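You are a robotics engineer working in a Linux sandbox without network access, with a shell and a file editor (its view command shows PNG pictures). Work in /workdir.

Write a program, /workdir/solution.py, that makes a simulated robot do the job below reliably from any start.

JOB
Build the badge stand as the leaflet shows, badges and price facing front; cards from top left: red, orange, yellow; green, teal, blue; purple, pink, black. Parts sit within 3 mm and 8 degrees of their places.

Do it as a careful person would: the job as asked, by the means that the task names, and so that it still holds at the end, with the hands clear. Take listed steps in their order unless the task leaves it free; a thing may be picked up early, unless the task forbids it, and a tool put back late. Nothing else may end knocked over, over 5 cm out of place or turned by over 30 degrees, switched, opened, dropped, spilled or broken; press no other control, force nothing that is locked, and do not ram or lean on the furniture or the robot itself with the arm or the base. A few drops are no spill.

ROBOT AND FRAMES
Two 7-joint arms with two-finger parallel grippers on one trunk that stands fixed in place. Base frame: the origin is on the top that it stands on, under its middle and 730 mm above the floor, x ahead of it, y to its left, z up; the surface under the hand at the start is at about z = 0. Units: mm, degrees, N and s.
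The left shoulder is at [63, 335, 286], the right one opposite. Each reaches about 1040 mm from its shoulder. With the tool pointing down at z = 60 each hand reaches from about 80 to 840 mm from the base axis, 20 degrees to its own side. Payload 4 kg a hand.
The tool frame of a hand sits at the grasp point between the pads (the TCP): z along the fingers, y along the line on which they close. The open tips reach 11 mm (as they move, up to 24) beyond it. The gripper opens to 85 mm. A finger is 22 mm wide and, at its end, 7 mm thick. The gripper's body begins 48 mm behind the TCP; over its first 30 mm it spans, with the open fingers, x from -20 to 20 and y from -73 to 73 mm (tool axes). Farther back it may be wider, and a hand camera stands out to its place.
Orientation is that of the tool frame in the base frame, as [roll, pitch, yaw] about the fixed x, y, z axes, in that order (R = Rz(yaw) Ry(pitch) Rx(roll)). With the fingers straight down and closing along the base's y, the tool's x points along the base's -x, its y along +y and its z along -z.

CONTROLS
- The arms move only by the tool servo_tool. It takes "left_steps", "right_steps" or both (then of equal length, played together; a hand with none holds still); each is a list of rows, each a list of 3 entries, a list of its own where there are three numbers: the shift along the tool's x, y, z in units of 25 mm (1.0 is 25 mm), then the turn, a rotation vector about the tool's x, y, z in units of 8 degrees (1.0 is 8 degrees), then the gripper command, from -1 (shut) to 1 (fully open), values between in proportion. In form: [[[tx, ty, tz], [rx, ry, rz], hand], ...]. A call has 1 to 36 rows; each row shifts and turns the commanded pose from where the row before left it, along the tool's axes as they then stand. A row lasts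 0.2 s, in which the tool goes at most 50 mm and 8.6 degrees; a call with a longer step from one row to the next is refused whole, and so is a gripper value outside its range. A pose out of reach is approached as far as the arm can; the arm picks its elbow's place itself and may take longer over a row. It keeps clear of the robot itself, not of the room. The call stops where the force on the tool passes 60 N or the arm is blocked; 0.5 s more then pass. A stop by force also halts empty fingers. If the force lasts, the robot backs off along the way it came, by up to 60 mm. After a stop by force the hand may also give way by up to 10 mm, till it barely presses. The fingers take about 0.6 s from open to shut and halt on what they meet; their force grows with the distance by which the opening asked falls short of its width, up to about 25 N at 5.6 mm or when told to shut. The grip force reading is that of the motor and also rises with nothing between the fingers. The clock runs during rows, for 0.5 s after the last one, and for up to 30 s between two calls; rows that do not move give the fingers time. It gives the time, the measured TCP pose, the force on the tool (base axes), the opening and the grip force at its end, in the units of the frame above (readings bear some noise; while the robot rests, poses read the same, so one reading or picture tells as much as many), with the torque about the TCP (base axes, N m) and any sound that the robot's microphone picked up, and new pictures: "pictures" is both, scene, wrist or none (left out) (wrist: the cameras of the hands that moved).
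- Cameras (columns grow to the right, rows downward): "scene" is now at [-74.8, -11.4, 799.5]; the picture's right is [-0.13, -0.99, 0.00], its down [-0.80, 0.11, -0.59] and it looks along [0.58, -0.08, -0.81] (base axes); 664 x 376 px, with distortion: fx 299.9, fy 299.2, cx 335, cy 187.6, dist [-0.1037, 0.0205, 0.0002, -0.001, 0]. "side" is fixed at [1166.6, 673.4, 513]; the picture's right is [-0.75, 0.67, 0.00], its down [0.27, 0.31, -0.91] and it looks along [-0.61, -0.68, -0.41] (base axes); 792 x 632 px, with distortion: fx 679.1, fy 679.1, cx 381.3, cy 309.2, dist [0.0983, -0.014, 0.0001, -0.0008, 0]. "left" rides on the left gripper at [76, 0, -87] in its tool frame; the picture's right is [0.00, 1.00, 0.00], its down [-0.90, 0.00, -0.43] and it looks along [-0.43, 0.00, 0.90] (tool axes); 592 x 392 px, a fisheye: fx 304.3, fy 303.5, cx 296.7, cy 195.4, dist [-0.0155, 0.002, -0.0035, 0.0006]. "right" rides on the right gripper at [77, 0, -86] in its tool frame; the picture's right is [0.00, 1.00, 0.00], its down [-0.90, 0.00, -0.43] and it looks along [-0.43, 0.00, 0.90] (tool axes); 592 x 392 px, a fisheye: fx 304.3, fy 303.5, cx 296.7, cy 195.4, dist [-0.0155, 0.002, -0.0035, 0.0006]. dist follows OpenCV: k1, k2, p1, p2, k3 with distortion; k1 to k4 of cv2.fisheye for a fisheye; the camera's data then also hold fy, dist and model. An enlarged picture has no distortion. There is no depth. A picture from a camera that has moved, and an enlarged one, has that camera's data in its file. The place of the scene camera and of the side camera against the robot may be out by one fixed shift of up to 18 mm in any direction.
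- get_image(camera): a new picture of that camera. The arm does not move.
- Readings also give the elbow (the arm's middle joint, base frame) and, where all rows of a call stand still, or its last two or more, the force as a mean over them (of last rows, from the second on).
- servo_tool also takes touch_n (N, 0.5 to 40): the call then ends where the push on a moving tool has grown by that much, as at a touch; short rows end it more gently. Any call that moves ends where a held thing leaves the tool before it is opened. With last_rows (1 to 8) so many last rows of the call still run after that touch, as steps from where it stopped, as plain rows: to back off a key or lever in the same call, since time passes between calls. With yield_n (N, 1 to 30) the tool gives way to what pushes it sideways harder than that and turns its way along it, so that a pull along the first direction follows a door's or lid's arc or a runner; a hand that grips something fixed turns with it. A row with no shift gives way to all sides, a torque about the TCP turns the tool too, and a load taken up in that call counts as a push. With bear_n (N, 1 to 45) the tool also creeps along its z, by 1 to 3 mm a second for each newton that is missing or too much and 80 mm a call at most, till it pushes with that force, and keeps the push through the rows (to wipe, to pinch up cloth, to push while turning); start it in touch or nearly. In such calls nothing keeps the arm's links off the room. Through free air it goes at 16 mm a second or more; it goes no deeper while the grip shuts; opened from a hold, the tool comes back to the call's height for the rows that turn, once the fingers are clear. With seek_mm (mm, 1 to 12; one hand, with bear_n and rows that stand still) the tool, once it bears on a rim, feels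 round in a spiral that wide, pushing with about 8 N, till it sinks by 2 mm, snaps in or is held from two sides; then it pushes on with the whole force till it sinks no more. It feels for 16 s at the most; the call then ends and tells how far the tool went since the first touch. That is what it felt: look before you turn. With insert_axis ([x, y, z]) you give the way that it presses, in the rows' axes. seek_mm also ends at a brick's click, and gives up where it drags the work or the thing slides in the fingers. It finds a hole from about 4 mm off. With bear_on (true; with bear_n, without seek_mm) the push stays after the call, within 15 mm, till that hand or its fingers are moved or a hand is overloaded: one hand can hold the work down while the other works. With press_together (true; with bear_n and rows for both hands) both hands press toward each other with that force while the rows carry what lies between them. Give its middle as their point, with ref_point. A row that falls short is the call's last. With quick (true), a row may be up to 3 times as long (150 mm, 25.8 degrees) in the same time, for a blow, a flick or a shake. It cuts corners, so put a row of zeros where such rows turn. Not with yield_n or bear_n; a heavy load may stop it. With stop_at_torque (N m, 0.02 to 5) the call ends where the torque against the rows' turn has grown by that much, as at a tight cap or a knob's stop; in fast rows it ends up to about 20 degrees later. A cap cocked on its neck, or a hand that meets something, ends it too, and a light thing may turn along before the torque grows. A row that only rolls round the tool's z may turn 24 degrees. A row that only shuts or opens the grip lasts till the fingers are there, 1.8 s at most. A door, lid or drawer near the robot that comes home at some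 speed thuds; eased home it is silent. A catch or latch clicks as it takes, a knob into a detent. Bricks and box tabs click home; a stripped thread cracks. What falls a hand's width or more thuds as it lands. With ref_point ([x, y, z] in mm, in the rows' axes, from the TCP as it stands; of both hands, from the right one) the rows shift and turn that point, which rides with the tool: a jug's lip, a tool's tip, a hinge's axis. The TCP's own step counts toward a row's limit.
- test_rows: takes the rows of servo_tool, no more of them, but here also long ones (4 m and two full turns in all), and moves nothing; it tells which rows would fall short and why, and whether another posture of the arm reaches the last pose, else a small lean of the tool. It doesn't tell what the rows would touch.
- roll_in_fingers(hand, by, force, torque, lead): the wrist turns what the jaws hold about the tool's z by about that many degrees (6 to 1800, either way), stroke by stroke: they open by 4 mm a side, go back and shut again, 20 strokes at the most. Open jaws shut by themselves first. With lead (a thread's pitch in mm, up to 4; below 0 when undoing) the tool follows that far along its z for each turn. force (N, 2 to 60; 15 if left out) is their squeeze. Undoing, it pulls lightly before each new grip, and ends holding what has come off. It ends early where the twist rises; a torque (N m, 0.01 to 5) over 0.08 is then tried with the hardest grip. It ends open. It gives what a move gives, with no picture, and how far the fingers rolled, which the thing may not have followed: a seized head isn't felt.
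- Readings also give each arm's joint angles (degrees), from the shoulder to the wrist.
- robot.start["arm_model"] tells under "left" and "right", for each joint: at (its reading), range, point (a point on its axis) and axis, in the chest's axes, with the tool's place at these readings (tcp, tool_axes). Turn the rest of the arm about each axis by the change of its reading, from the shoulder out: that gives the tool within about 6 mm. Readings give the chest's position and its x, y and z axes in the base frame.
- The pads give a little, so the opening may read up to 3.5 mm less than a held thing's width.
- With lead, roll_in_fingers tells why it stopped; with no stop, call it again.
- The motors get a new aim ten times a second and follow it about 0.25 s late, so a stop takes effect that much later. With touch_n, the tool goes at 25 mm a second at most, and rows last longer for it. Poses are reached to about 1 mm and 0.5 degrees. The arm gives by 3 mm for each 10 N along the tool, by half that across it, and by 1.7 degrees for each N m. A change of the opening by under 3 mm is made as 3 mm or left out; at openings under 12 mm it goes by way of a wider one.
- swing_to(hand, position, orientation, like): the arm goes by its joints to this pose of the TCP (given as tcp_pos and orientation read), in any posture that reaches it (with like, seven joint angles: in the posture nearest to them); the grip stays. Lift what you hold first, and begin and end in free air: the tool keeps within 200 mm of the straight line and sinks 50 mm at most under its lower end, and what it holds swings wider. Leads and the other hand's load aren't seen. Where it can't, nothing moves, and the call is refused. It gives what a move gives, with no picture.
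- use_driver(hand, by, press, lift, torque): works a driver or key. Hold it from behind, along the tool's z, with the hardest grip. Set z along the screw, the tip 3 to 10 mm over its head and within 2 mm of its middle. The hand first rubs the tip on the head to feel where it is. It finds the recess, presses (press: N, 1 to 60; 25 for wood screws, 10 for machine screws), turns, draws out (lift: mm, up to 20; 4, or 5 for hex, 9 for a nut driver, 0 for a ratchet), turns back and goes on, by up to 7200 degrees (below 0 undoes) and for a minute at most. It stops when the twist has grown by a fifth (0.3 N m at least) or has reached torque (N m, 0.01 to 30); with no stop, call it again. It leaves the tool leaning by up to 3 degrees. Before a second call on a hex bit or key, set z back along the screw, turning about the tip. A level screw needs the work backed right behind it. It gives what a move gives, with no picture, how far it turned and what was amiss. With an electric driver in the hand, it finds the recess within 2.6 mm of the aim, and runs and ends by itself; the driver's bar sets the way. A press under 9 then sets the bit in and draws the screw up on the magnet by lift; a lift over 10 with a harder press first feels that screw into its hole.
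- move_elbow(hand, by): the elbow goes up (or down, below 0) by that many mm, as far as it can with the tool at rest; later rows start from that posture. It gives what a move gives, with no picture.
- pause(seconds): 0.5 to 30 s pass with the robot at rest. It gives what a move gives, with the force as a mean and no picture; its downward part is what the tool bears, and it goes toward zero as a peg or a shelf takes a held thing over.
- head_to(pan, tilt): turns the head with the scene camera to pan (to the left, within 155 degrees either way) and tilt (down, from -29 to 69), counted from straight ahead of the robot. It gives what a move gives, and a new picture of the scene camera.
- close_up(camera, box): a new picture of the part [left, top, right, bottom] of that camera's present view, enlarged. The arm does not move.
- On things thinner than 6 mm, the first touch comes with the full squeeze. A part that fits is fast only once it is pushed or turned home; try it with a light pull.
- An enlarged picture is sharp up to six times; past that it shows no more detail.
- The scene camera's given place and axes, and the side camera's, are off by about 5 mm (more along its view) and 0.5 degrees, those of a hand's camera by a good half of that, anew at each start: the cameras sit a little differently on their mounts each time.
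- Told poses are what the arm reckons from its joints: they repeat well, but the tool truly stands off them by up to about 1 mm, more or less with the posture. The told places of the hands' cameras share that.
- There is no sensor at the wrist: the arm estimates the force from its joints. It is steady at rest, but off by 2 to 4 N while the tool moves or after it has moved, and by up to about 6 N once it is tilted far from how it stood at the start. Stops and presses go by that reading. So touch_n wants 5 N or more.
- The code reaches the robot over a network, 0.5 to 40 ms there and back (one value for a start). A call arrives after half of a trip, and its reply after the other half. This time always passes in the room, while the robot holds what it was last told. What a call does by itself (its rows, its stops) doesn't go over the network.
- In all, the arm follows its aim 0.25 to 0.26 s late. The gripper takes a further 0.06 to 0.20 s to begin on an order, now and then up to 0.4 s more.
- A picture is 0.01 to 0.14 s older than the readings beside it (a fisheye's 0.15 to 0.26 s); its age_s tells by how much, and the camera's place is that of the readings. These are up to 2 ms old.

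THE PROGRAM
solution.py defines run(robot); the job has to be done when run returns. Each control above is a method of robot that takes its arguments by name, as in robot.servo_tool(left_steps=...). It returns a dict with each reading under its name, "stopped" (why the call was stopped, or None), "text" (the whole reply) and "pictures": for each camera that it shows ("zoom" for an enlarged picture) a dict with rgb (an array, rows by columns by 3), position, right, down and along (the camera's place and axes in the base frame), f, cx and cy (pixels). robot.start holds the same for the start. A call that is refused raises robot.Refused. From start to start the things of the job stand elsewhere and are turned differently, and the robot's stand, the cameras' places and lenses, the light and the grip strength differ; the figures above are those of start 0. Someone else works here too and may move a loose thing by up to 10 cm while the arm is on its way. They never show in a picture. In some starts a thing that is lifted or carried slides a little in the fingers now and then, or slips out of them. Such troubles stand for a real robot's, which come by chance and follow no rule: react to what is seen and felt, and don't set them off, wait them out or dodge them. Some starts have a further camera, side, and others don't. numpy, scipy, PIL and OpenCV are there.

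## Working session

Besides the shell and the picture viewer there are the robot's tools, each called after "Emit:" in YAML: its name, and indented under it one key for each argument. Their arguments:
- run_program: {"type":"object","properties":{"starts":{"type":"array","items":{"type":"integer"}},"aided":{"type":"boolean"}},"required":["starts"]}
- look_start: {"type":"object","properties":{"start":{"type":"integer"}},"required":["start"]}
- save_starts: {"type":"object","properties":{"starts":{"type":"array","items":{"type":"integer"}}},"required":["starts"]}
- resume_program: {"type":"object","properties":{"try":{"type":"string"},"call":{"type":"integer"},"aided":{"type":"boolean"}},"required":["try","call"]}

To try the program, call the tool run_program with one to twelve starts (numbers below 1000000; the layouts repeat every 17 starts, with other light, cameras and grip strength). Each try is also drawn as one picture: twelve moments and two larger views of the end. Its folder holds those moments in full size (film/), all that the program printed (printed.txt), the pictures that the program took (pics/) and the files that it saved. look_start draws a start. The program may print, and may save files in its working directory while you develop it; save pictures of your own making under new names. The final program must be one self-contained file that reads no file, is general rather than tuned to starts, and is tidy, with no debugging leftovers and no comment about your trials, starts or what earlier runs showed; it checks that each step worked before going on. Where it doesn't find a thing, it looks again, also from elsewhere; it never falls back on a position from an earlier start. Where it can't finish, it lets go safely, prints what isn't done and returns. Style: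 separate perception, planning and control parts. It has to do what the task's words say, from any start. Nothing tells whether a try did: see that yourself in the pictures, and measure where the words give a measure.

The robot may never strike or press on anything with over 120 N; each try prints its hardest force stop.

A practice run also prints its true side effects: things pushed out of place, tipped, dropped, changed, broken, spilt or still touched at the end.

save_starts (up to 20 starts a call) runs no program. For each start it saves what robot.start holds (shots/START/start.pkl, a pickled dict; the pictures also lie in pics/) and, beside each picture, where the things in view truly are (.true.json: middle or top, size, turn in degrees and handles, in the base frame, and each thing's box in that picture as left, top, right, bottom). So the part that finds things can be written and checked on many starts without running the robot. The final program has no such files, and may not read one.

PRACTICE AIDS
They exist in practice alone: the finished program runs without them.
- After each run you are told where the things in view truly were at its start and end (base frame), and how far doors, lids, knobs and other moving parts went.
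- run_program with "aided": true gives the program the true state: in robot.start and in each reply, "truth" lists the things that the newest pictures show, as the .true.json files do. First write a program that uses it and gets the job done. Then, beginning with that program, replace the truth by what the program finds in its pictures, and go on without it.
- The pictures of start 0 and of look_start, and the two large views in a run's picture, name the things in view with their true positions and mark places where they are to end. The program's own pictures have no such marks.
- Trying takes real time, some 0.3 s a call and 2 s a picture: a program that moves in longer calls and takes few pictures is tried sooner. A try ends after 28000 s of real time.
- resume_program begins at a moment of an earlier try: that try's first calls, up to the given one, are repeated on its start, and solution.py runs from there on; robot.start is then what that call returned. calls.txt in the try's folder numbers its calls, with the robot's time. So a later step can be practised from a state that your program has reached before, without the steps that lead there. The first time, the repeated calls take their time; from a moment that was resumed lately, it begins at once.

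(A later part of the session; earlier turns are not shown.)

```bash
cd /workdir && ls && ls dev src runs | head -120 && wc -l src/*.py && cat dev/build.sh
```

```text
dev
pics
runs
shots
solution.py
src
src_014
src_015
src_017
src_022
src_029
src_v1
start0
trace.txt
dev:
bench.py
build.sh
dims.py
dims2.py
drops.py
e1.py
e2.py
e3.py
e4.py
ed.py
falls.py
gaps.py
lib0.py
lib1.py
mont.py
rec.py
refit.py
resume.py
show_rec.py
snap.py
stat.py
t_cloud.py
t_find.py
t_find2.py
t_find3.py
t_grip2.py
t_hold.py
t_leaf.py
t_plan.py
t_rec.py
t_resc.py
t_x.py
tr.sh
trace.py
viz.py
x_cheek.py
x_edge.py
x_grip.py
x_near.py

runs:
002_start0
003_start0
004_start0
005_start0
006_start0
007_start13
007_start14
007_start15
007_start7
008_start0
009_start0
009_start1
009_start15
009_start4
010_start0
010_start1
010_start13
010_start14
010_start15
010_start2
010_start3
010_start4
010_start5
010_start7
011_start0
011_start10
011_start11
011_start12
011_start4
011_start6
011_start8
011_start9
012_start1
013_start0
013_start1
013_start12
013_start13
013_start14
013_start16
013_start2
013_start20
013_start3
013_start4
013_start5
013_start8
014_start17
014_start18
014_start19
014_start21
014_start22
014_start23
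014_start24
014_start26
014_start28
014_start30
014_start31
014_start32
015_start22
015_start24
015_start25
015_start26
015_start27
015_start28
015_start29
015_start30
015_start32
015_start33
015_start34
015_start35
016_start36
016_start37
016_start38
016_start40
016_start41
016_start42
016_start43
016_start44
016_start45
   115 src/a_geom.py
   249 src/b2_parts.py
   179 src/b_shape.py
    98 src/c2_search.py
   125 src/c2b_cloud.py
   276 src/c3_find.py
   229 src/c_fit.py
   104 src/d_kin.py
   556 src/e_plan.py
   174 src/f_control.py
   496 src/g_job.py
  2601 total
#!/bin/bash
cd /workdir; cat $(ls src/*.py | sort -t/ -k2,2 | python3 -c "
import sys
o='a_geom b_shape b2_parts c_fit c2_search c2b_cloud c3_find d_kin e_plan f_control g_job'.split()
have=set(l.strip() for l in sys.stdin)
print(' '.join(f'src/{n}.py' for n in o if f'src/{n}.py' in have))") "$@" > solution.py
```

```bash
cd /workdir && cat src/a_geom.py src/b_shape.py src/b2_parts.py
```

```text
import collections
import contextlib
import copy
import functools
import itertools
import math

import cv2
import numpy as np
import scipy.fft
from scipy import ndimage
from scipy.linalg import block_diag
from scipy.optimize import linear_sum_assignment
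from scipy.spatial.transform import Rotation

# ============================================================================
# Geometry.  A pose is a 4 x 4 matrix; lengths are in mm, angles in degrees.
# ============================================================================

X, Y, Z = np.eye(3)
HANDS = ("left", "right")


def vec(*values):
    return np.array(values, float)


def unit(v):
    v = np.asarray(v, float)
    return v / np.maximum(np.linalg.norm(v, axis=-1, keepdims=True), 1e-12)


def pose(rot=None, at=(0, 0, 0)):
    T = np.eye(4)
    if rot is not None:
        T[:3, :3] = rot
    T[:3, 3] = at
    return T


def shift(x=0.0, y=0.0, z=0.0):
    return pose(at=(x, y, z))


def turn(axis, degrees):
    return pose(Rotation.from_rotvec(np.radians(degrees) * unit(axis)).as_matrix())


def inv(T):
    return pose(T[:3, :3].T, -T[:3, :3].T @ T[:3, 3])


def apply(T, points):
    return np.asarray(points, float) @ T[:3, :3].T + T[:3, 3]


def rotvec(R):
    return np.degrees(Rotation.from_matrix(R[:3, :3]).as_rotvec())


def twist(step):
    """The small motion (x, y, z, rx, ry, rz) as a pose."""
    return pose(Rotation.from_rotvec(np.radians(step[3:])).as_matrix(), step[:3])


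def untwist(T):
    return np.concatenate([T[:3, 3], rotvec(T)])


def gap(A, B):
    """Distance and angle between two poses."""
    d = untwist(inv(A) @ B)
    return np.linalg.norm(d[:3]), np.linalg.norm(d[3:])


def blend(A, B, s):
    return A @ twist(untwist(inv(A) @ B) * s)


def raised(T, by):
    return shift(z=by) @ T


def at_height(T, z):
    return raised(T, z - T[2, 3])


def upright(x, y, z, yaw):
    return shift(x, y, z) @ turn(Z, yaw)


def yaw_of(T):
    return math.degrees(math.atan2(T[1, 0], T[0, 0]))


def tilt_of(T):
    return math.degrees(math.acos(np.clip(T[2, 2], -1, 1)))


def levelled(T):
    return upright(*T[:3, 3], yaw_of(T))


def spanning(a, b):
    """The pose midway between two points, with x from one to the other and z up."""
    along = unit(b - a)
    side = unit(np.cross(Z + 1e-4 * X, along))
    return pose(np.array([along, side, np.cross(along, side)]).T, (a + b) / 2)


def tool_down(heading, lean=0.0):
    """Fingers down, the hand camera facing `heading`; `lean` swings the fingers that way."""
    return turn(Z, heading) @ turn(Y, -lean) @ pose(np.diag([-1.0, 1.0, -1.0]))


# ============================================================================
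# Shapes: the edges that a camera can measure and the boxes that fill the room.
# ============================================================================


class Shape:
    """Edges cut into short probes, each with its two faces, plus the outline's long edges whole, plus solid boxes."""

    PROBE = 6.0
    WIDE = 50.0

    def __init__(self):
        self.rows = []
        self.outline = []
        self.boxes = []
        self.table = None

    def edge(self, a, b, face1, face2, widths=(WIDE, WIDE), dark=(0, 0, 0), trim=0.8):
        """An edge between two faces of the given widths; `dark` points to its darker side."""
        a, b = np.asarray(a, float), np.asarray(b, float)
        length = np.linalg.norm(b - a)
        trim = min(trim / length, 0.25)
        cuts = np.linspace(trim, 1 - trim, max(1, int(length / self.PROBE + 0.37)) + 1)
        for s, t in zip(cuts, cuts[1:]):
            self.rows.append(np.concatenate([a + s * (b - a), a + t * (b - a), face1, face2, dark, widths]))

    def solid(self, low, high):
        low, high = np.asarray(low, float), np.asarray(high, float)
        self.boxes.append(((low + high) / 2, np.abs(high - low) / 2))

    def plate(self, outline, thickness, foot=True):
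        """A plate along x and z; the outline (x, z) runs anticlockwise from the foot's left end."""
        corners = [vec(x, 0, z) for x, z in outline]
        sides = list(zip(corners, corners[1:] + corners[:1]))
        normals = [np.cross(unit(b - a), -Y) for a, b in sides]
        lengths = [np.linalg.norm(b - a) for a, b in sides]
        half = Y * thickness / 2
        for i, (a, b) in enumerate(sides):
            if lengths[i] > 2 and (foot or i > 0):
                for s in (-1, 1):
                    self.edge(a + s * half, b + s * half, normals[i], s * Y, (thickness, self.WIDE))
            if lengths[i] > 10:
                self.outline += [(a + s * half, b + s * half) for s in ((-1, 1) if thickness > 4 else (0,))]
            if normals[i - 1] @ (b - a) < 0 and (foot or i > 1):
                self.edge(a - half, a + half, normals[i - 1], normals[i], (lengths[i - 1], lengths[i]))

    def frame(self, centre, u, v, face):
        """The four edges of a dark opening, or of a print, with half sides u and v."""
        for side, run in ((u, v), (-u, v), (v, u), (-v, u)):
            yield centre + side - run, centre + side + run, face, -unit(side)

    def slot(self, centre, u, v):
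        for a, b, face, inward in self.frame(centre, u, v, Z):
            self.edge(a, b, face, face, dark=inward, trim=0.5)

    def ring(self, centre, radius, face, hole=False, count=12):
        for angle in np.arange(count) * 2 * math.pi / count:
            out = vec(math.cos(angle), math.sin(angle), 0)
            run = np.cross(Z, out) * radius * 0.2
            mid = centre + out * radius * 0.994
            self.edge(mid - run, mid + run, face, face, dark=-out * hole, trim=0)

    def probes(self, eye):
        """Rows of (start, end, face 1, face 2, dark side, face widths) for an eye in this frame."""
        if self.table is None:
            self.table = np.array(self.rows)
        return self.table

    def landmarks(self):
        """The probes that lie the same from wherever they are seen."""
        return self.probes(None)

    def tracing(self):
        """Points all along the outline, and the way that it runs at each."""
        samples = [(point, unit(b - a)) for a, b in self.outline
                   for point in np.linspace(a, b, 2 + int(np.linalg.norm(b - a) / 14))]
        return tuple(np.array(column) for column in zip(*samples))

    def solids(self):
        return np.array([box[0] for box in self.boxes]), np.array([box[1] for box in self.boxes])

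    def corners(self):
        signs = np.array(list(itertools.product((-1, 1), repeat=3)))
        return np.vstack([centre + signs * half for centre, half in self.boxes])

    def ball(self):
        low, high = self.corners.min(0), self.corners.max(0)
        return (low + high) / 2, np.linalg.norm(high - low) / 2


class Rod(Shape):
    """A chamfered round post, whose outline depends on where it is seen from."""

    def __init__(self, radius, length, chamfer):
        super().__init__()
        self.radius, self.length, self.chamfer = radius, length, chamfer
        self.solid((-radius, -radius, 0), (radius, radius, length))
        self.outline = [apply(turn(Z, angle), [(radius, 0, 0), (radius, 0, length)]) for angle in range(0, 360, 60)]

    def probes(self, eye):
        seen = Shape()
        near = unit(vec(eye[0], eye[1], 0))
        side = np.cross(Z, near)
        grazing = self.radius / max(math.hypot(eye[0], eye[1]), self.radius * 1.01)
        for s in (-1, 1):
            out = self.radius * (grazing * near + s * math.sqrt(1 - grazing ** 2) * side)
            seen.edge(out + Z * 2 * self.chamfer, out + Z * (self.length - 2 * self.chamfer), near, near)
        for end, outward in ((Z * self.length, Z), (Z * 0, -Z)):
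            facing = unit(eye - end) @ outward
            if facing > 0.15:
                seen.ring(end, self.radius - self.chamfer, outward)
                continue
            for angle in np.radians([-50, -25, 0, 25, 50]):
                out = math.cos(angle) * near + math.sin(angle) * side
                mid = end + out * self.radius - self.chamfer * (outward if facing < -0.7 else out)
                run = np.cross(Z, out) * 0.8
                seen.edge(mid - run, mid + run, out, out, trim=0)
        return seen.probes(eye)

    def landmarks(self):
        top = Shape()
        top.ring(Z * self.length, self.radius - self.chamfer / 2, Z)
        return top.landmarks()


class Body:
    """A thing with a shape and a believed pose."""

    def __init__(self, name, shape, at):
        self.name, self.shape, self.pose = name, shape, at

    def moved(self, to):
        return Body(self.name, self.shape, to)

    def corners(self):
        return apply(self.pose, self.shape.corners)

    def bounds(self):
        corners = self.corners()
        return corners.min(0), corners.max(0)

    def covers(self, points, inset=0.0):
        """Which points lie over the body, if it is a single level block."""
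        return (np.abs(apply(inv(self.pose), points)[..., :2]) <= self.shape.corners[:, :2].max(0) - inset).all(-1)


def separation(a, b):
    """A lower bound of the distance between two bodies; negative where they overlap."""
    T = inv(a.pose) @ b.pose
    R = T[:3, :3]
    crossed = np.cross(np.eye(3)[:, None], R.T[None]).reshape(9, 3)
    axes = np.vstack([np.eye(3), R.T, unit(crossed[np.linalg.norm(crossed, axis=1) > 0.05])])
    (ca, ha), (cb, hb) = a.shape.solids, b.shape.solids
    apart = np.abs((ca @ axes.T)[:, None] - (apply(T, cb) @ axes.T)[None])
    return (apart - (ha @ np.abs(axes.T))[:, None] - (hb @ np.abs(axes @ R).T)[None]).max(-1).min()


def clearance(movers, obstacles, enough=40.0):
    """The least separation between the two groups, or `enough` if they are at least that far apart."""
    least = enough
    for a in movers:
        low, high = a.bounds()
        for b in obstacles:
            other_low, other_high = b.bounds()
            if max((low - other_high).max(), (other_low - high).max()) < least:
                least = min(least, separation(a, b))
    return least


def block(low, high):
    shape = Shape()
    shape.solid(low, high)
    return shape


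# ============================================================================
# The kit.  A part's origin is the middle of its foot, x runs along it, z is up,
# and a printed front faces -y.  The base's origin is the middle of its top and
# its x points to the stand's front.
# ============================================================================

MAT_TOP = 9.0
BASE_SIZE = (178.0, 250.0, 20.0)
CHEEK_SLOT = (-9.0, 98.0)
SLATE_SLOT = 76.0
CHEEK_STEPS = ((46.0, 35.0), (0.0, 65.0), (-46.0, 95.0))
CHEEK_NOTCH = (23.5, 6.0)
RAIL_SIZE = (256.0, 22.0, 22.0)
RAIL_NOTCH = (7.0, 5.0)
CARD_PITCH = 62.0
CARD_LEAN = 2.0
STRAIGHTENING = 3.0
POST_HOLE = 114.0
POST_LENGTH = 104.0
HEADER_HEIGHT = 42.0
CARD_ROWS = (("red", "orange", "yellow"), ("green", "teal", "blue"), ("purple", "pink", "black"))


def base_shape():
    shape = Shape()
    a, b, depth = BASE_SIZE[0] / 2, BASE_SIZE[1] / 2, BASE_SIZE[2]
    shape.plate([(-a, -depth), (a, -depth), (a, 0), (-a, 0)], 2 * b, foot=False)
    shape.solid((-a, -b, -depth), (a, b, 0))
    for side in (-1, 1):
        shape.slot(vec(CHEEK_SLOT[0], side * CHEEK_SLOT[1], 0), X * 70.6, Y * 3.2)
    shape.slot(vec(SLATE_SLOT, 0, 0), X * 1.7, Y * 35.5)
    return shape


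def cheek_shape():
    shape = Shape()
    outline, risers = [(-70, 0), (70, 0)], (70, 23, -23, -70)
    for (x, top), front, back in zip(CHEEK_STEPS, risers, risers[1:]):
        near, far, floor = x + CHEEK_NOTCH[0] / 2, x - CHEEK_NOTCH[0] / 2, top - CHEEK_NOTCH[1]
        outline += [(front, top), (near, top), (near, floor), (far, floor), (far, top), (back, top)]
        shape.solid((front, -3, 0), (-70, 3, floor))
        shape.solid((front, -3, 0), (near, 3, top))
        shape.solid((far, -3, 0), (back, 3, top))
    shape.plate(outline, 6.0)
    return shape


def bar_shape(height, notches=()):
    shape = Shape()
    a, b = RAIL_SIZE[0] / 2, RAIL_SIZE[1] / 2
    half, depth = RAIL_NOTCH[0] / 2, RAIL_NOTCH[1]
    cuts = [corner for x in notches for corner in ((x - half, 0), (x - half, depth), (x + half, depth), (x + half, 0))]
    shape.plate([(-a, 0), *cuts, (a, 0), (a, height), (-a, height)], 2 * b + 0.15)
    shape.solid((-a, -b, 0), (a, b, height))
    return shape


def rail_shape(drilled):
    top = RAIL_SIZE[2]
    shape = bar_shape(top, (-CHEEK_SLOT[1], CHEEK_SLOT[1]))
    for x in (-CARD_PITCH, 0, CARD_PITCH):
        shape.slot(vec(x, 0, top), X * 28.5, Y * 1.1)
    for x in (-POST_HOLE, POST_HOLE) if drilled else ():
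        shape.ring(vec(x, 0, top), 6.1, Z, hole=True)
    return shape


def header_shape():
    shape = bar_shape(HEADER_HEIGHT)
    for side in (-1, 1):
        shape.ring(vec(side * POST_HOLE, 0, 0), 6.1, -Z, hole=True)
        for a, b, face, inward in shape.frame(vec(0, side * 11.1, 21), X * 120, Z * 17, side * Y):
            shape.edge(a, b, face, face, dark=inward)
    return shape


def sheet_shape(width, thickness, height):
    shape = Shape()
    a, cut = width / 2, 1.5
    shape.plate([(cut - a, 0), (a - cut, 0), (a, cut), (a, height), (-a, height), (-a, cut)], thickness)
    shape.solid((-a, -thickness / 2, 0), (a, thickness / 2, height))
    return shape


def card_shape():
    shape = sheet_shape(56.0, 1.5, 70.0)
    for a, b, face, _ in shape.frame(vec(0, -0.9, 35.9), X * 25.25, Z * 23.3, -Y):
        shape.edge(a, b, face, face)
    shape.solid((-18, -7, 26), (18, 0, 46))
    shape.solid((-12, -7, 17), (12, 0, 55))
    return shape


def holder_shape(length, width, height):
    shape = Shape()
    a = length / 2
    shape.plate([(-a, 0), (a, 0), (a, height), (-a, height)], width, foot=False)
    shape.solid((-a, -width / 2, 0), (a, width / 2, height))
    return shape


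def leaflet_shape():
    """The board, and the room that its prop takes behind it."""
    shape = Shape()
    shape.plate([(-210, 0), (210, 0), (210, 297), (-210, 297)], 1.0)
    shape.solid((-210, 0, 0), (210, 3, 297))
    shape.solid((-210, 10, 0), (210, 130, 260))
    return shape


class Kind:
    """A sort of part: its shape, the holder it waits in, and how it is gripped and seated.

    pinches  grips from above that leave the foot free: (x, lowest z of the pads, closing axis, width)
    clasps   grips for a part that lies anyhow: (middle, closing axis, width)
    depth    how far it sinks into its place
    turns    the ways round that it fits there
    heel     how far it is tipped to enter with one corner first
    play     how far it may stray in its place, along and about its axes
    slump    how far it tips forward there once it is let go
    flips    the ways to lie that have the same outline: (axis, angle)
    printed  the band of heights where its front is printed
    cocks    the ways to stand askew in a slot, on one corner
    """

    def __init__(self, name, shape, pinches=(), clasps=(), depth=11.0, turns=(0,), heel=0.0, holder=None,
                 play=(1.0, 1.0, 0.8, 1.5, 0.3, 0.8), slump=0.0, flips=(), printed=None):
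        self.name, self.shape, self.pinches, self.clasps = name, shape, pinches, clasps
        self.holder = holder and Kind("holder", holder)
        self.depth, self.turns, self.heel, self.play, self.slump = depth, turns, heel, np.array(play), slump
        self.printed = printed
        self.height = shape.corners[:, 2].max()
        self.middle = Z * self.height / 2
        self.flips = [shift(*self.middle) @ turn(*flip) @ shift(*-self.middle) for flip in ((Z, 0), *flips)]
        self.foot = np.outer((-1, 1), X * (0 if isinstance(shape, Rod) else shape.corners[:, 0].max()))
        self.landmarks = np.vstack([s.landmarks() for s in (shape, holder) if s])
        self.cocks = [shift(*self.foot[int(angle > 0)] - 0.55 * angle * X) @ turn(Y, angle) @
                      shift(*-self.foot[int(angle > 0)]) for angle in (-9, -4, 4, 9) if holder]


def bar_kind(name, shape, height, lows, depth, rolls):
    places = (0, -20, 20, -45, 45, -66, 66, -76, 76)
    pinches = [(x, low, Y, RAIL_SIZE[1]) for low in lows for x in places]
    clasps = [((x, 0, height / 2), axis, width) for x in (*places, -112, 112)
              for axis, width in ((Y, RAIL_SIZE[1]), (Z, height))]
    return Kind(name, shape, pinches, clasps, depth, (0, 180),
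                play=(1.0, 1.0, 0.8, 0.4, 0.15, 0.3), flips=[(X, roll) for roll in rolls])


HALF_TURNS = ((X, 180), (Y, 180), (Z, 180))
BASE = Kind("base", base_shape(), play=(0.9, 0.9, 0.7, 0.06, 0.06, 0.1))
LEAFLET = Kind("leaflet", leaflet_shape())
CHEEK = Kind("cheek", cheek_shape(), [(-40, 62, Y, 6), (-52, 62, Y, 6), (8, 40, Y, 6), (25, 24, Y, 6)],
             [((17, 0, 32.5), Z, 65), ((-10, 0, 32.5), Z, 65), ((-46.5, 0, 79), X, 47), ((36, 0, 17.5), Z, 35),
              ((62, 0, 17.5), Z, 35), *(((x, 0, z), Y, 6) for x, z in ((0, 18), (-52, 18), (52, 18), (-52, 75)))],
             heel=1.9, holder=holder_shape(80, 26.6, 14), play=(1.0, 1.0, 0.8, 0.6, 0.1, 0.2))
RAIL = bar_kind("plain rail", rail_shape(False), RAIL_SIZE[2], (4, 11), 11.0, (90, 180, 270))
DRILLED = bar_kind("drilled rail", rail_shape(True), RAIL_SIZE[2], (4, 11), 11.0, (90, 180, 270))
HEADER = bar_kind("header", header_shape(), HEADER_HEIGHT, (16, 26), 16.0, (180,))
CARD = Kind("card", card_shape(), [(x, 58.5, Y, 1.5) for x in (0, -15, 15)],
            [((0, -2.6, 36), X, 38), *(((0, 0, z), X, 56) for z in (35, 25, 45, 12, 58)), ((0, -2.6, 36), Z, 38),
             *(((x, 0, z), Y, 1.5) for x, z in ((0, 5), (-22, 6), (22, 6), (-22, 64), (22, 64), (0, 65))),
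             *(((x, 0, 35), Z, 70) for x in (-17, 17, 0)), *(((0, 0, z), X, 56) for z in (5, 65))],
            holder=holder_shape(48, 16.3, 10), play=(0.8, 0.6, 0.8, 2.0, 0.3, 0.6), slump=4.0,
            flips=HALF_TURNS, printed=(30, 63))
POST = Kind("dowel", Rod(6.0, POST_LENGTH, 1.2), [(0, 74, Y, 12)],
            [((0, 0, z), apply(turn(Z, roll), Y), 12) for z in sorted(range(7, 100, 5), key=lambda z: abs(z - 40))
             for roll in (0, 13, -13, 25, -25)], 16.0,
            range(0, 360, 45), holder=Rod(14, 18, 0.3), play=(1.0, 1.0, 0.8, 1.0, 1.0, 0.01))
SLATE = Kind("price slate", sheet_shape(70.0, 3.0, 32.0), [(0, 14, X, 70)],
             [*(((x, 0, 16), Z, 32) for x in (0, -12, 12, -27, 27)), *(((0, 0, z), X, 70) for z in (16, 8, 24)),
              *(((x, 0, 16), Y, 3) for x in (0, -28, 28))], 9.0,
             heel=2.8, holder=holder_shape(48, 15.8, 12), flips=HALF_TURNS, printed=(19.5, 27))
KIT = {HEADER: 1, RAIL: 2, DRILLED: 1, CHEEK: 2, POST: 2, CARD: 9, SLATE: 1}


class Part(Body):
    """A part of the kit, with the holder that it came in, if it has one.

    `anchor` is where it was found or built in; later measurements start from there, so they do not drift.
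    A sheet's `colour` is that of its rim as the camera saw it, and its `tint` is the same against white.
    `foiled` lists the tool poses at which it could not be picked up, and `shoved` counts the tries to shift it.
    """

    def __init__(self, kind, at):
        super().__init__(kind.name, kind.shape, at)
        self.kind = kind
        self.holders = [Part(kind.holder, levelled(at))] if kind.holder else []
        self.colour = self.tint = None
        self.anchor = at
        self.foiled = []
        self.shoved = 0

    @property
    def middle(self):
        return apply(self.pose, self.kind.middle)

    @property
    def stands(self):
        """Whether it stands on its foot in a slot or a hole, where the fingers will set it straight."""
        cocked = abs(self.pose[2, 0]) * self.kind.foot[1, 0] > 2
        return self.kind.holder is not None and tilt_of(self.pose) < 9 and not cocked

    @property
    def gripped(self):
        """The pose that it takes between the fingers, which straighten a standing part by a few degrees."""
        share = STRAIGHTENING / max(tilt_of(self.pose), STRAIGHTENING) if self.stands else 0
        return blend(self.pose, levelled(self.pose), share)


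# ============================================================================
# The robot's hand, in its tool frame.
# ============================================================================

CAMERA_MOUNT = shift(76.5, 0, -86.2) @ turn(Z, 90) @ turn(X, -25.5)
PAD_HALF = 11.0


def fingertip(opening):
    """How far the tips reach beyond the grasp point."""
    return 24.5 - 57.15 * (1 - math.sqrt(1 - ((opening / 2 - 6) / 57.15) ** 2))


@functools.lru_cache(maxsize=None)
def hand_shape(opening):
    shape = Shape()
    inner, tip, knuckle = opening / 2, fingertip(opening), 64 + opening * 10 / 85
    heights = [tip - 37, tip - 42, *np.linspace(tip - 47, -70, 7)]
    outer = [inner + 22, inner + 29, *np.minimum(np.linspace(inner + 37, knuckle + 8, 6), knuckle)]
    within = np.maximum(np.linspace(inner + 1, 4, 8), 4)
    for s in (-1, 1):
        shape.solid((-PAD_HALF, s * inner, tip - 38), (PAD_HALF, s * (inner + 6.6), tip))
        shape.solid((-9, s * inner, tip - 38), (9, s * (inner + 13.5), tip - 6))
        for i, wide in enumerate((14, 14, 14, 20, 20, 20, 20, 20)):
            shape.solid((-wide, s * within[i], heights[i + 1]), (wide, s * outer[i], heights[i]))
    shape.solid((-20, -42, -100), (20, 42, -48))
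    shape.solid((-39, -39, -145), (39, 39, -100))
    shape.solid((-47, -47, -355), (47, 47, -145))
    shape.solid((-57, -20, -123), (-30, 20, -82))
    shape.solid((62, -16, -116), (100, 16, -82))
    shape.solid((40, -47, -178), (88, 47, -138))
    return shape


def link_body(a, b, radius):
    half = np.linalg.norm(b - a) / 2
    return Body("arm", block((-half - radius, -radius, -radius), (half, radius, radius)), spanning(a, b))
```

```bash
cd /workdir && cat src/c_fit.py src/c2_search.py src/c2b_cloud.py
```

```text
class Picture:
    """One picture with its camera; `pose` has the camera's right, down and along as axes."""

    def __init__(self, data, mount=None, screens=()):
        self.rgb = cv2.GaussianBlur(np.asarray(data["rgb"], np.float32), (0, 0), 0.8)
        self.size = vec(*self.rgb.shape[1::-1])
        axes = Rotation.from_matrix(np.array([data[k] for k in ("right", "down", "along")], float).T)
        self.stance = Body("stance", None, pose(axes.as_matrix(), data["position"]))
        self.mount = mount or Body("mount", None, np.eye(4))
        self.focal = vec(data["f"], data.get("fy") or data["f"])
        self.centre = vec(data["cx"], data["cy"])
        self.lens = data.get("model")
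        self.dist = data.get("dist")
        self.screens = list(screens)

    @property
    def pose(self):
        return self.stance.pose @ self.mount.pose

    def project(self, points):
        p = apply(inv(self.pose), points)
        xy, depth = p[..., :2], p[..., 2:]
        if self.lens == "fisheye":
            r = np.maximum(np.linalg.norm(xy, axis=-1, keepdims=True), 1e-9)
            angle = np.arctan2(r, depth)
            xy = xy / r * angle * np.polyval([*self.dist[::-1], 1], np.minimum(angle, 1.3) ** 2)
        else:
            xy = xy / np.maximum(depth, 1e-3)
            if self.lens:
                r2 = np.minimum((xy ** 2).sum(-1, keepdims=True), 3.0)
                xy = xy * (1 + self.dist[0] * r2 + self.dist[1] * r2 ** 2)
        return xy * self.focal + self.centre - 0.5

    def holds(self, uv, margin=3.0):
        inside = ((uv > margin) & (uv < self.size - 1 - margin)).all(-1)
        if self.lens == "fisheye":
            inside &= np.linalg.norm((uv - self.centre) / self.focal, axis=-1) < 1.0
        return inside

    def sample(self, uv, image=None):
        flat = uv.reshape(-1, uv.shape[-2], 2).astype(np.float32)
        image = self.rgb if image is None else image
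        out = cv2.remap(image, flat, None, cv2.INTER_LINEAR, borderMode=cv2.BORDER_REPLICATE)
        return out.reshape(*uv.shape[:-1], *image.shape[2:])


def hidden(points, eye, body, grow):
    """Which of the points the body hides from the eye."""
    back = inv(body.pose)
    start = apply(back, points)[:, None]
    ray = apply(back, eye) - start
    ray[np.abs(ray) < 1e-6] = 1e-6
    centres, halves = body.shape.solids
    t1, t2 = (centres - halves - grow - start) / ray, (centres + halves + grow - start) / ray
    enter, leave = np.minimum(t1, t2).max(-1), np.maximum(t1, t2).min(-1)
    return ((enter < leave) & (leave > 0) & (leave < 1)).any(1)


def may_hide(other, body, eye):
    """A quick test of whether the other body comes near the lines of sight to this one."""
    (middle, radius), (other_middle, other_radius) = body.shape.ball, other.shape.ball
    sight, toward = apply(body.pose, middle) - eye, apply(other.pose, other_middle) - eye
    return np.linalg.norm(toward - np.clip(toward @ sight / (sight @ sight), 0, 1) * sight) < radius + other_radius + 2


class Probes:
    """The pieces of one body's edges that one picture shows."""

    def __init__(self, picture, body, others):
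        self.picture, self.body = picture, body
        eye = picture.pose[:3, 3]
        local_eye = apply(inv(body.pose), eye)
        rows = body.shape.probes(local_eye)
        mid = (rows[:, 0:3] + rows[:, 3:6]) / 2
        distance = np.linalg.norm(local_eye - mid, axis=1)
        facing = (rows[:, 6:12].reshape(-1, 2, 3) * unit(local_eye - mid)[:, None]).sum(-1)
        breadth = facing * rows[:, 15:17] * (picture.focal[0] / distance)[:, None]
        sliver = (facing.min(1) > 0) & (breadth.min(1) < 3.5)
        a, b, mid = (apply(body.pose, p) for p in (rows[:, 0:3], rows[:, 3:6], mid))
        ua, ub = picture.project(a), picture.project(b)
        keep = (facing.max(1) > 0.05) & ~sliver & picture.holds(ua) & picture.holds(ub)
        keep &= np.linalg.norm(ub - ua, axis=1) > 0.25 * np.linalg.norm(b - a, axis=1) * picture.focal[0] / distance
        for other in list(others) + picture.screens:
            if keep.any() and may_hide(other, body, eye) and not (other is body and isinstance(body.shape, Rod)):
                ends = hidden(np.vstack([a[keep], b[keep]]), eye, other, -0.2 if other is body else 0.6)
                keep[keep] = ~ends.reshape(2, -1).any(0)
        self.keep, self.mid, self.ends = keep, mid[keep], (ua[keep], ub[keep])
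        self.uv = picture.project(self.mid)
        self.normal = unit(ub - ua)[keep][:, ::-1] * vec(-1, 1)
        self.per_mm = picture.focal[0] / distance[keep]
        self.noise = np.hypot(0.6, 0.1 * self.per_mm)
        self.run = unit(rows[keep, 3:6] - rows[keep, 0:3])
        self.match = np.zeros(keep.sum())
        self.slope = np.stack([((picture.project(self.mid + 0.1 * axis) - self.uv) * self.normal).sum(1) / 0.1
                               for axis in (X, Y, Z)], 1)
        self.dark = np.sign(((rows[keep, 12:15] @ body.pose[:3, :3].T) * self.slope).sum(1))

    def __len__(self):
        return len(self.mid)

    def jacobian(self, frame):
        """Pixels across the edge for each mm and degree that the points move in `frame`."""
        R = frame[:3, :3]
        return np.hstack([self.slope @ R, np.radians(np.cross(self.mid - frame[:3, 3], self.slope)) @ R])

    def steps(self, reach, count):
        """The strongest steps in colour across each probe: their offsets in pixels and strengths (0 to 1)."""
        offsets = np.arange(-math.ceil(reach.max()) - 2, math.ceil(reach.max()) + 3)
        along = np.linspace(0, 1, 7)[None, :, None, None]
        a, b = (e[:, None, None] for e in self.ends)
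        uv = a + along * (b - a) + offsets[:, None] * self.normal[:, None, None]
        colour = self.picture.sample(uv).mean(1)
        change = (colour[:, 2:] - colour[:, :-2]) / (colour[:, 1:-1].mean(-1, keepdims=True) + 25)
        plain = np.sqrt((change ** 2).mean(-1))
        signed = np.maximum(-self.dark[:, None] * change.mean(-1), 0)
        force = np.where(self.dark[:, None] == 0, plain, signed)
        before, here, after = force[:, :-2], force[:, 1:-1], force[:, 2:]
        peak = (here > before) & (here >= after) & (np.abs(offsets[2:-2]) <= reach[:, None])
        where = offsets[2:-2] + 0.5 * (after - before) / np.maximum(2 * here - before - after, 1e-9)
        strength = peak * here ** 2 / (here ** 2 + 0.05 ** 2) * (here > 0.02)
        best = np.argsort(-strength * np.exp(-(offsets[2:-2] / reach[:, None]) ** 2), axis=1)[:, :count]
        return np.take_along_axis(where * peak, best, 1), np.take_along_axis(strength, best, 1)


class Fit:
    """Moves bodies and cameras until the bodies' edges lie on the edges in the pictures.

    `free` maps each frame that may move (a body, a picture's stance, a camera's mount) to how
    unsure it is: six spreads along and about its own axes, or a covariance.  Bodies that are
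    not free pin the pictures down; `others` only hide things.
    """

    def __init__(self, pictures, bodies, free, others=(), starts=24):
        self.pictures, self.bodies = pictures, list(bodies)
        self.others = self.bodies + [b for b in others if b not in self.bodies]
        self.slots = {frame: slice(6 * i, 6 * i + 6) for i, frame in enumerate(free)}
        self.prior = np.zeros((6 * len(free), 6 * len(free)))
        for frame, spread in free.items():
            spread = np.asarray(spread, float)
            self.prior[self.slots[frame], self.slots[frame]] = spread if spread.ndim == 2 else np.diag(spread ** 2)
        self.prior += 1e-8 * np.eye(len(self.prior))
        self.origin = {frame: frame.pose.copy() for frame in free}
        self.sets = []
        for share, count in ((1.0, starts), (0.2, 4), (0.0, 1)):
            self.gather()
            if self.sets:
                self.improve(share, count)

    def gather(self):
        self.sets = [p for picture in self.pictures for body in self.bodies
                     if len(p := Probes(picture, body, self.others))]

    def improve(self, share, starts):
        rows = [self.rows(p) for p in self.sets]
        J = np.vstack(rows)
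        doubt = [share * np.sqrt(((r @ self.prior) * r).sum(1)) for r in rows]
        found = [p.steps(np.minimum(2.5 * d + 4, 70), 8 if share else 3) for p, d in zip(self.sets, doubt)]
        where, strength = (np.vstack(part) for part in zip(*found))
        noise = np.concatenate([p.noise for p in self.sets])
        doubt = np.concatenate(doubt)
        moved = np.concatenate([untwist(inv(self.origin[f]) @ f.pose) for f in self.slots])
        pull = np.linalg.inv(self.prior)
        guesses = np.random.default_rng(0).normal(size=(starts, len(pull))) @ np.linalg.cholesky(self.prior).T
        guesses *= 0.8 * share
        guesses[0] = 0
        best = None
        for step in guesses:
            for heat in (0.5, 0.35, 0.25, 0.17, 0.11, 0.07, 0.04, 0.02, 0, 0, 0):
                width = np.hypot(noise, heat * doubt)
                vote = strength * np.exp(-0.5 * ((where - (J @ step)[:, None]) / (1.3 * width[:, None])) ** 2)
                total = vote.sum(1)
                aim = (vote * where).sum(1) / (total + 1e-9)
                weight = total / (total + 0.3) / width ** 2 / 3
                normal = J.T @ (J * weight[:, None]) + pull
                step = np.linalg.solve(normal, J.T @ (weight * aim) - pull @ moved)
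            score = vote.max(1).sum() - 0.5 * (step + moved) @ pull @ (step + moved)
            if best is None or score > best[0]:
                best = score, step, vote.max(1)
        _, step, match = best
        for frame, slot in self.slots.items():
            frame.pose = frame.pose @ twist(step[slot])
        for probes, part in zip(self.sets, np.split(match, np.cumsum([len(p) for p in self.sets]))):
            probes.match = part

    def rows(self, probes):
        J = np.zeros((len(probes), len(self.prior)))
        picture = probes.picture
        for frame, at, sign in ((probes.body, probes.body.pose, 1), (picture.stance, picture.stance.pose, -1),
                                (picture.mount, picture.pose, -1)):
            if frame in self.slots:
                J[:, self.slots[frame]] = sign * probes.jacobian(at)
        return J

    def shown(self, body):
        return sum(len(p) for p in self.sets if p.body is body)

    def support(self, body, axis=None):
        """The share of the body's edges that the pictures bear out, or of those across one of its axes."""
        found, expected = 1.0, 2.0
        for p in self.sets:
            if p.body is body:
                weight = np.ones(len(p)) if axis is None else np.abs(p.run @ axis) < 0.7
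                found, expected = found + weight @ p.match, expected + weight.sum()
        return found / expected

    def grade(self, body):
        """How plainly the body is there, by the worst of its outline, its ends, and its top and foot."""
        if self.shown(body) < 10:
            return 0.0
        return min(self.support(body), self.support(body, X) + 0.2, self.support(body, Z) + 0.2)

    def merit(self, body):
        """The body's edges that the pictures bear out, set against those that they do not."""
        return sum((p.match - 0.4).sum() for p in self.sets if p.body is body)


def forecast(view, bodies, others, stance_doubt, spots):
    """What a picture that is not taken yet would tell about the bodies' poses, from their edges near the spots."""
    rows = []
    for i, body in enumerate(bodies):
        probes = Probes(view, body, [*bodies, *others])
        J = np.zeros((len(probes), 6 * len(bodies) + 6))
        J[:, 6 * i:6 * i + 6], J[:, -6:] = probes.jacobian(body.pose), -probes.jacobian(view.pose) * stance_doubt
        near = (np.linalg.norm(probes.mid[:, None] - spots, axis=-1) < 80).any(1)
        rows.append((J / np.maximum(probes.noise, 0.3 * probes.per_mm)[:, None])[near] / math.sqrt(3))
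    A, B = np.hsplit(np.vstack(rows), [-6])
    return A.T @ A - A.T @ B @ np.linalg.solve(B.T @ B + np.eye(6), B.T @ A)


class Survey:
    """Wide pictures laid onto level planes, to search a whole region for a shape."""

    CELL = 2.0

    def __init__(self, pictures, low, high, known=()):
        self.pictures = pictures
        xs, ys = (np.arange(a, b, self.CELL) for a, b in zip(low, high))
        self.grid = np.stack([*np.meshgrid(xs, ys, indexing="ij"), np.zeros((len(xs), len(ys)))], -1)
        self.padded = [cv2.getOptimalDFTSize(n + 80) for n in self.grid.shape[:2]]
        self.fields = [self.edge_field(p, known) for p in pictures]
        self.levels = {}

    @staticmethod
    def edge_field(picture, known):
        """For each pixel the edge's direction and strength as a tensor, and whether nothing known is there."""
        level = picture.rgb.mean(-1, keepdims=True) + 25
        dv, du = (2 * g / level for g in np.gradient(picture.rgb, axis=(0, 1)))
        tensor = np.stack([(du * du).mean(-1), (du * dv).mean(-1), (dv * dv).mean(-1)], -1)
        tensor = cv2.GaussianBlur(tensor, (0, 0), 1.0)
        tensor /= tensor[..., :1] + tensor[..., 2:] + 0.07 ** 2
        open_view = np.ones(level.shape[:2], np.uint8)
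        for body in [*picture.screens, *known]:
            for corners in body.corners().reshape(-1, 8, 3):
                points = (corners[:, None] + corners[None]).reshape(-1, 3) / 2
                if apply(inv(picture.pose), points)[:, 2].min() > 15:
                    cv2.fillConvexPoly(open_view, cv2.convexHull(picture.project(points).astype(np.int32)), 0)
        return np.dstack([tensor, cv2.erode(open_view, np.ones((5, 5)))]).astype(np.float32)

    def mat(self, base):
        """The mat: the rectangle round what has the tint of the ground beside the base."""
        outside = (np.abs(apply(inv(base.pose), self.grid)[..., :2]) - vec(*BASE_SIZE[:2]) / 2).max(-1)
        votes = np.zeros(outside.shape)
        for picture, field in zip(self.pictures, self.fields):
            uv = picture.project(self.grid + MAT_TOP * Z)
            seen = picture.holds(uv) & (picture.sample(uv, field)[..., 3] > 0.5)
            colour = picture.sample(uv) + 3
            tint = np.log(colour[..., 1] / colour[..., 0])
            beside = seen & (outside > 15) & (outside < 45)
            if beside.sum() > 500:
                votes += seen * np.where(np.abs(tint - np.percentile(tint[beside], 65)) < 0.22, 1, -0.7)
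        labels, _ = ndimage.label(ndimage.binary_opening(votes > 0, iterations=3) | (outside < 15))
        cells = np.argwhere(labels == labels[np.unravel_index(outside.argmin(), outside.shape)])
        middle, size, yaw = cv2.minAreaRect(self.grid[tuple(cells.T)][:, :2].astype(np.float32))
        return Body("mat", block(vec(*size, 0) / -2, vec(*size, 2 * MAT_TOP) / 2), upright(*middle, 0, yaw))

    def level(self, z):
        """Spectra of the evidence for level edges (by direction) and for upright ones at that height."""
        if z not in self.levels:
            lying = standing = count = 0
            for picture, field in zip(self.pictures, self.fields):
                uv = picture.project(self.grid + z * Z)
                uu, uv_, vv, seen = np.moveaxis(picture.sample(uv, field), -1, 0)
                seen = seen * picture.holds(uv)
                a, b = np.gradient(uv[..., 0]), np.gradient(uv[..., 1])
                xx, xy, yy = (uu * a[i] * a[j] + uv_ * (a[i] * b[j] + b[i] * a[j]) + vv * b[i] * b[j]
                              for i, j in ((0, 0), (0, 1), (1, 1)))
                edge = seen * (uu + vv) * (xx - yy + 2j * xy) / (xx + yy + 1e-9)
                away = (self.grid - picture.pose[:3, 3]) @ np.array([1, 1j, 0])
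                lying = lying + edge
                standing = standing - (edge * np.conj(away) ** 2).real / (np.abs(away) ** 2 + 30 ** 2)
                count = count + seen
            self.levels[z] = [scipy.fft.fft2((m / (count + 0.5)).astype(np.complex64), self.padded)
                              for m in (lying, standing)]
        return self.levels[z]

    def scores(self, rows, T):
        """How well the pictures show these probes at pose T, for each shift of T over the grid."""
        mid = apply(T, (rows[:, 0:3] + rows[:, 3:6]) / 2)
        run = (rows[:, 3:6] - rows[:, 0:3]) @ T[:3, :3].T
        weight = np.linalg.norm(run, axis=1)
        rise = np.abs(unit(run)[:, 2])
        standing = rise > 0.95
        upward = (rows[:, 6:12].reshape(-1, 2, 3) @ T[2, :3]).max(1) > 0.3
        heights = np.where(rise > 0.3, np.round(mid[:, 2] / 12) * 12, np.round(mid[:, 2]))
        value = np.where(standing, 1, -np.conj(unit(run[:, :2]) @ np.array([1, 1j])) ** 2) * weight
        used = np.where(standing, mid[:, 2] > T[2, 3] + 14, upward) & (mid[:, 2] < 130)
        cells = np.round(-mid[:, :2] / self.CELL).astype(int) % self.padded
        total = 0
        for which, z in set(zip(standing[used].astype(int), heights[used])):
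            group = used & (standing == which) & (heights == z)
            kernel = np.zeros(self.padded, np.complex64)
            np.add.at(kernel, tuple(cells[group].T), value[group])
            total = total + scipy.fft.fft2(kernel) * self.level(z)[which]
        return scipy.fft.ifft2(total).real[:self.grid.shape[0], :self.grid.shape[1]] / weight[used].sum()

    def candidates(self, rows, rest, yaws, count, area=True):
        """The likeliest poses of a thing with these probes that lies as `rest` says, turned by one of the yaws."""
        best, best_yaw = np.full(self.grid.shape[:2], -np.inf), np.zeros(self.grid.shape[:2])
        for yaw in yaws:
            score = self.scores(rows, turn(Z, yaw) @ rest)
            best_yaw[score > best] = yaw
            best = np.maximum(best, score)
        peaks = np.argwhere((best == ndimage.maximum_filter(best, 11)) & area)
        peaks = peaks[np.argsort(-best[tuple(peaks.T)])[:count]]
        return [upright(*self.grid[i, j], best_yaw[i, j]) @ rest for i, j in peaks]


def resembles(seen, colour):
    """Which of the colours seen could be that one, in other light or in shade."""
    ratio = np.log(seen / colour)
    level = ratio.mean(-1)
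    return (level < 0.7) & (np.abs(ratio - ratio[..., 1:2]).max(-1) < 0.2 + 0.08 * np.abs(level))


def distinct(poses, shape):
    """The poses without those that put the shape's outline where an earlier one did."""
    given = []
    for T in poses:
        here = apply(T, shape.tracing[0])
        if all(np.linalg.norm(here[:, None] - there, axis=-1).min(1).mean() > 3 for there in given):
            given.append(here)
            yield T


class EdgeCloud:
    """The cells of a region where several pictures agree on an edge, to search it for a shape that lies anyhow.

    If the thing's colour is known, edges that do not border on that colour count for little.
    """

    CELL = 2.5

    def __init__(self, pictures, low, high, known, colour):
        self.low = low
        axes = [np.arange(a, b, self.CELL, dtype=np.float32) for a, b in zip(low, high)]
        grid = np.stack(np.meshgrid(*axes, indexing="ij"), -1)
        fields = [self.new_edges(picture, known, colour) for picture in pictures]
        busy = sum(np.abs(self.look_up(picture, field, grid)) for picture, field in zip(pictures, fields)) > 1.9
        self.points = grid[busy].astype(float)
        self.runs, self.strengths = self.agreement(pictures, fields)
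        self.cells = np.zeros((*busy.shape, 3), np.float32)
        self.cells[busy] = self.runs * self.strengths[:, None] ** (1 / 8)
        self.cells = np.pad(self.cells, ((0, 1), (0, 1), (0, 1), (0, 0)))

    @staticmethod
    def new_edges(picture, known, colour):
        """The edges that no known thing accounts for: their strength, with twice their normal's angle as the phase."""
        plain = [kind.shape for kind in (BASE, CHEEK, RAIL, DRILLED)]
        field = Survey.edge_field(picture, [body for body in known if body.shape not in plain])
        uu, uv, vv, new = np.moveaxis(field, -1, 0).copy()
        for body in known:
            cv2.polylines(new, np.stack(Probes(picture, body, known).ends, 1).round().astype(np.int32), False, 0, 4)
        if colour is not None:
            new *= 0.4 + 0.6 * ndimage.maximum_filter(ndimage.minimum_filter(resembles(picture.rgb + 3, colour), 2), 9)
        steepness = (uu + vv) / (1.001 - uu - vv) + 1e-6
        crest = (steepness / ndimage.maximum_filter(steepness, 5)) ** 0.25
        return np.pad(new * crest * (uu - vv + 2j * uv), ((0, 1), (0, 1)))

    @staticmethod
    def look_up(picture, field, points):
        u, v = np.moveaxis(np.clip(picture.project(points).round(), -1, picture.size).astype(int), -1, 0)
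        return field[v, u]

    def agreement(self, pictures, fields):
        """For each point the direction of the edge that most pictures see there, and how surely they do."""
        normals, weights = [], []
        for picture, field in zip(pictures, fields):
            edge, uv = self.look_up(picture, field, self.points), picture.project(self.points)
            across = np.stack([np.cos(np.angle(edge) / 2), np.sin(np.angle(edge) / 2)], 1)
            normals.append(unit(np.stack([((picture.project(self.points + axis) - uv) * across).sum(1)
                                          for axis in (X, Y, Z)], 1)))
            weights.append(np.abs(edge))
        runs, votes = np.zeros_like(self.points), np.zeros(len(self.points))
        for a, b in itertools.combinations(normals, 2):
            run = unit(np.cross(a, b))
            vote = sum(w * np.exp(-((n * run).sum(1) / 0.15) ** 2) for n, w in zip(normals, weights))
            runs[vote > votes], votes = run[vote > votes], np.maximum(vote, votes)
        return runs, np.clip((votes - 1.5) / 3, 0, 1)

    def lines(self, count):
        """The plainest straight edges, as pairs of end points; each is grown from the strongest cell that is left."""
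        points, runs, weights = (a[self.strengths > 0.2] for a in (self.points, self.runs, self.strengths))
        lines = []
        while len(lines) < 5 * count and weights.any():
            near = np.arange(len(points)) == weights.argmax()
            middle, run = points[near][0], runs[near][0]
            for reach in (12, 30, 70, 300):
                along = (points - middle) @ run
                aside = np.linalg.norm(points - middle - np.outer(along, run), axis=1)
                inside = (aside < 3.6) & (np.abs(runs @ run) > 0.95) & (np.abs(along) < reach) & (weights > 0)
                stops = np.sort([-1e3, 0, 1e3, *along[inside]])
                breaks = np.flatnonzero(np.diff(stops) > 12)
                start, end = stops[breaks[stops[breaks] < 0][-1] + 1], stops[breaks[stops[breaks] >= 0][0]]
                if end - start < min(reach, 16):
                    break
                near |= inside & (along >= start) & (along <= end)
                middle = np.average(points[near], 0, weights[near])
                run = np.linalg.svd((points[near] - middle) * weights[near, None], full_matrices=False)[2][0]
            along = (points - middle) @ run
            along = np.clip(along, along[near].min(), along[near].max())
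            lines.append((weights[near].sum(), middle + along.min() * run, middle + along.max() * run))
            aside = np.linalg.norm(points - middle - np.outer(along, run), axis=1)
            weights[near | (aside < 7) & (np.abs(runs @ run) > 0.9)] = 0
        return [line[1:] for line in sorted(lines, key=lambda line: -line[0])[:count]]

    def scores(self, poses, points, runs):
        """How well edges through these points, both the level and the upright ones, show at each pose."""
        R = poses[:, :3, :3].transpose(0, 2, 1).astype(np.float32)
        cells = np.rint((points.astype(np.float32) @ R + (poses[:, None, :3, 3] - self.low)) / self.CELL).astype(int)
        i, j, k = np.moveaxis(np.clip(cells, -1, np.array(self.cells.shape[:3]) - 1), -1, 0)
        shown = (self.cells[i, j, k] * (runs.astype(np.float32) @ R)).sum(-1) ** 8
        ways = [np.abs(runs @ axis) > 0.7 for axis in (X, Z)]
        return np.prod([shown[:, way].mean(1) + 0.1 for way in ways if way.any()], 0)

    def candidates(self, shape):
        """Poses, likeliest first: each of the shape's long edges is laid on each line, slid along it and rolled."""
        points, runs = shape.tracing
        found = []
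        for line, edge, way in itertools.product(self.lines(60), shape.outline, (1, -1)):
            seen, length = (np.linalg.norm(b - a) for a, b in (line, edge))
            if 0.3 * length < seen < length + 25:
                back, play = inv(spanning(*edge[::way])), abs(length - seen) / 2 + 3
                count = int(1.6 * np.linalg.norm(apply(back, points)[:, 1:], axis=1).max())
                rolls = np.tile(np.eye(4), (count, 1, 1))
                rolls[:, :3, :3] = Rotation.from_rotvec(np.outer(np.arange(count) * math.tau / count, X)).as_matrix()
                slides = np.array([shift(x) for x in np.arange(-play, play + 1, 3)])
                poses = (spanning(*line) @ slides[:, None] @ rolls @ back).reshape(-1, 4, 4)
                scores = self.scores(poses, points, runs)
                found.append((scores.max(), poses[scores.argmax()]))
        return distinct([T for _, T in sorted(found, key=lambda candidate: -candidate[0])], shape)
```

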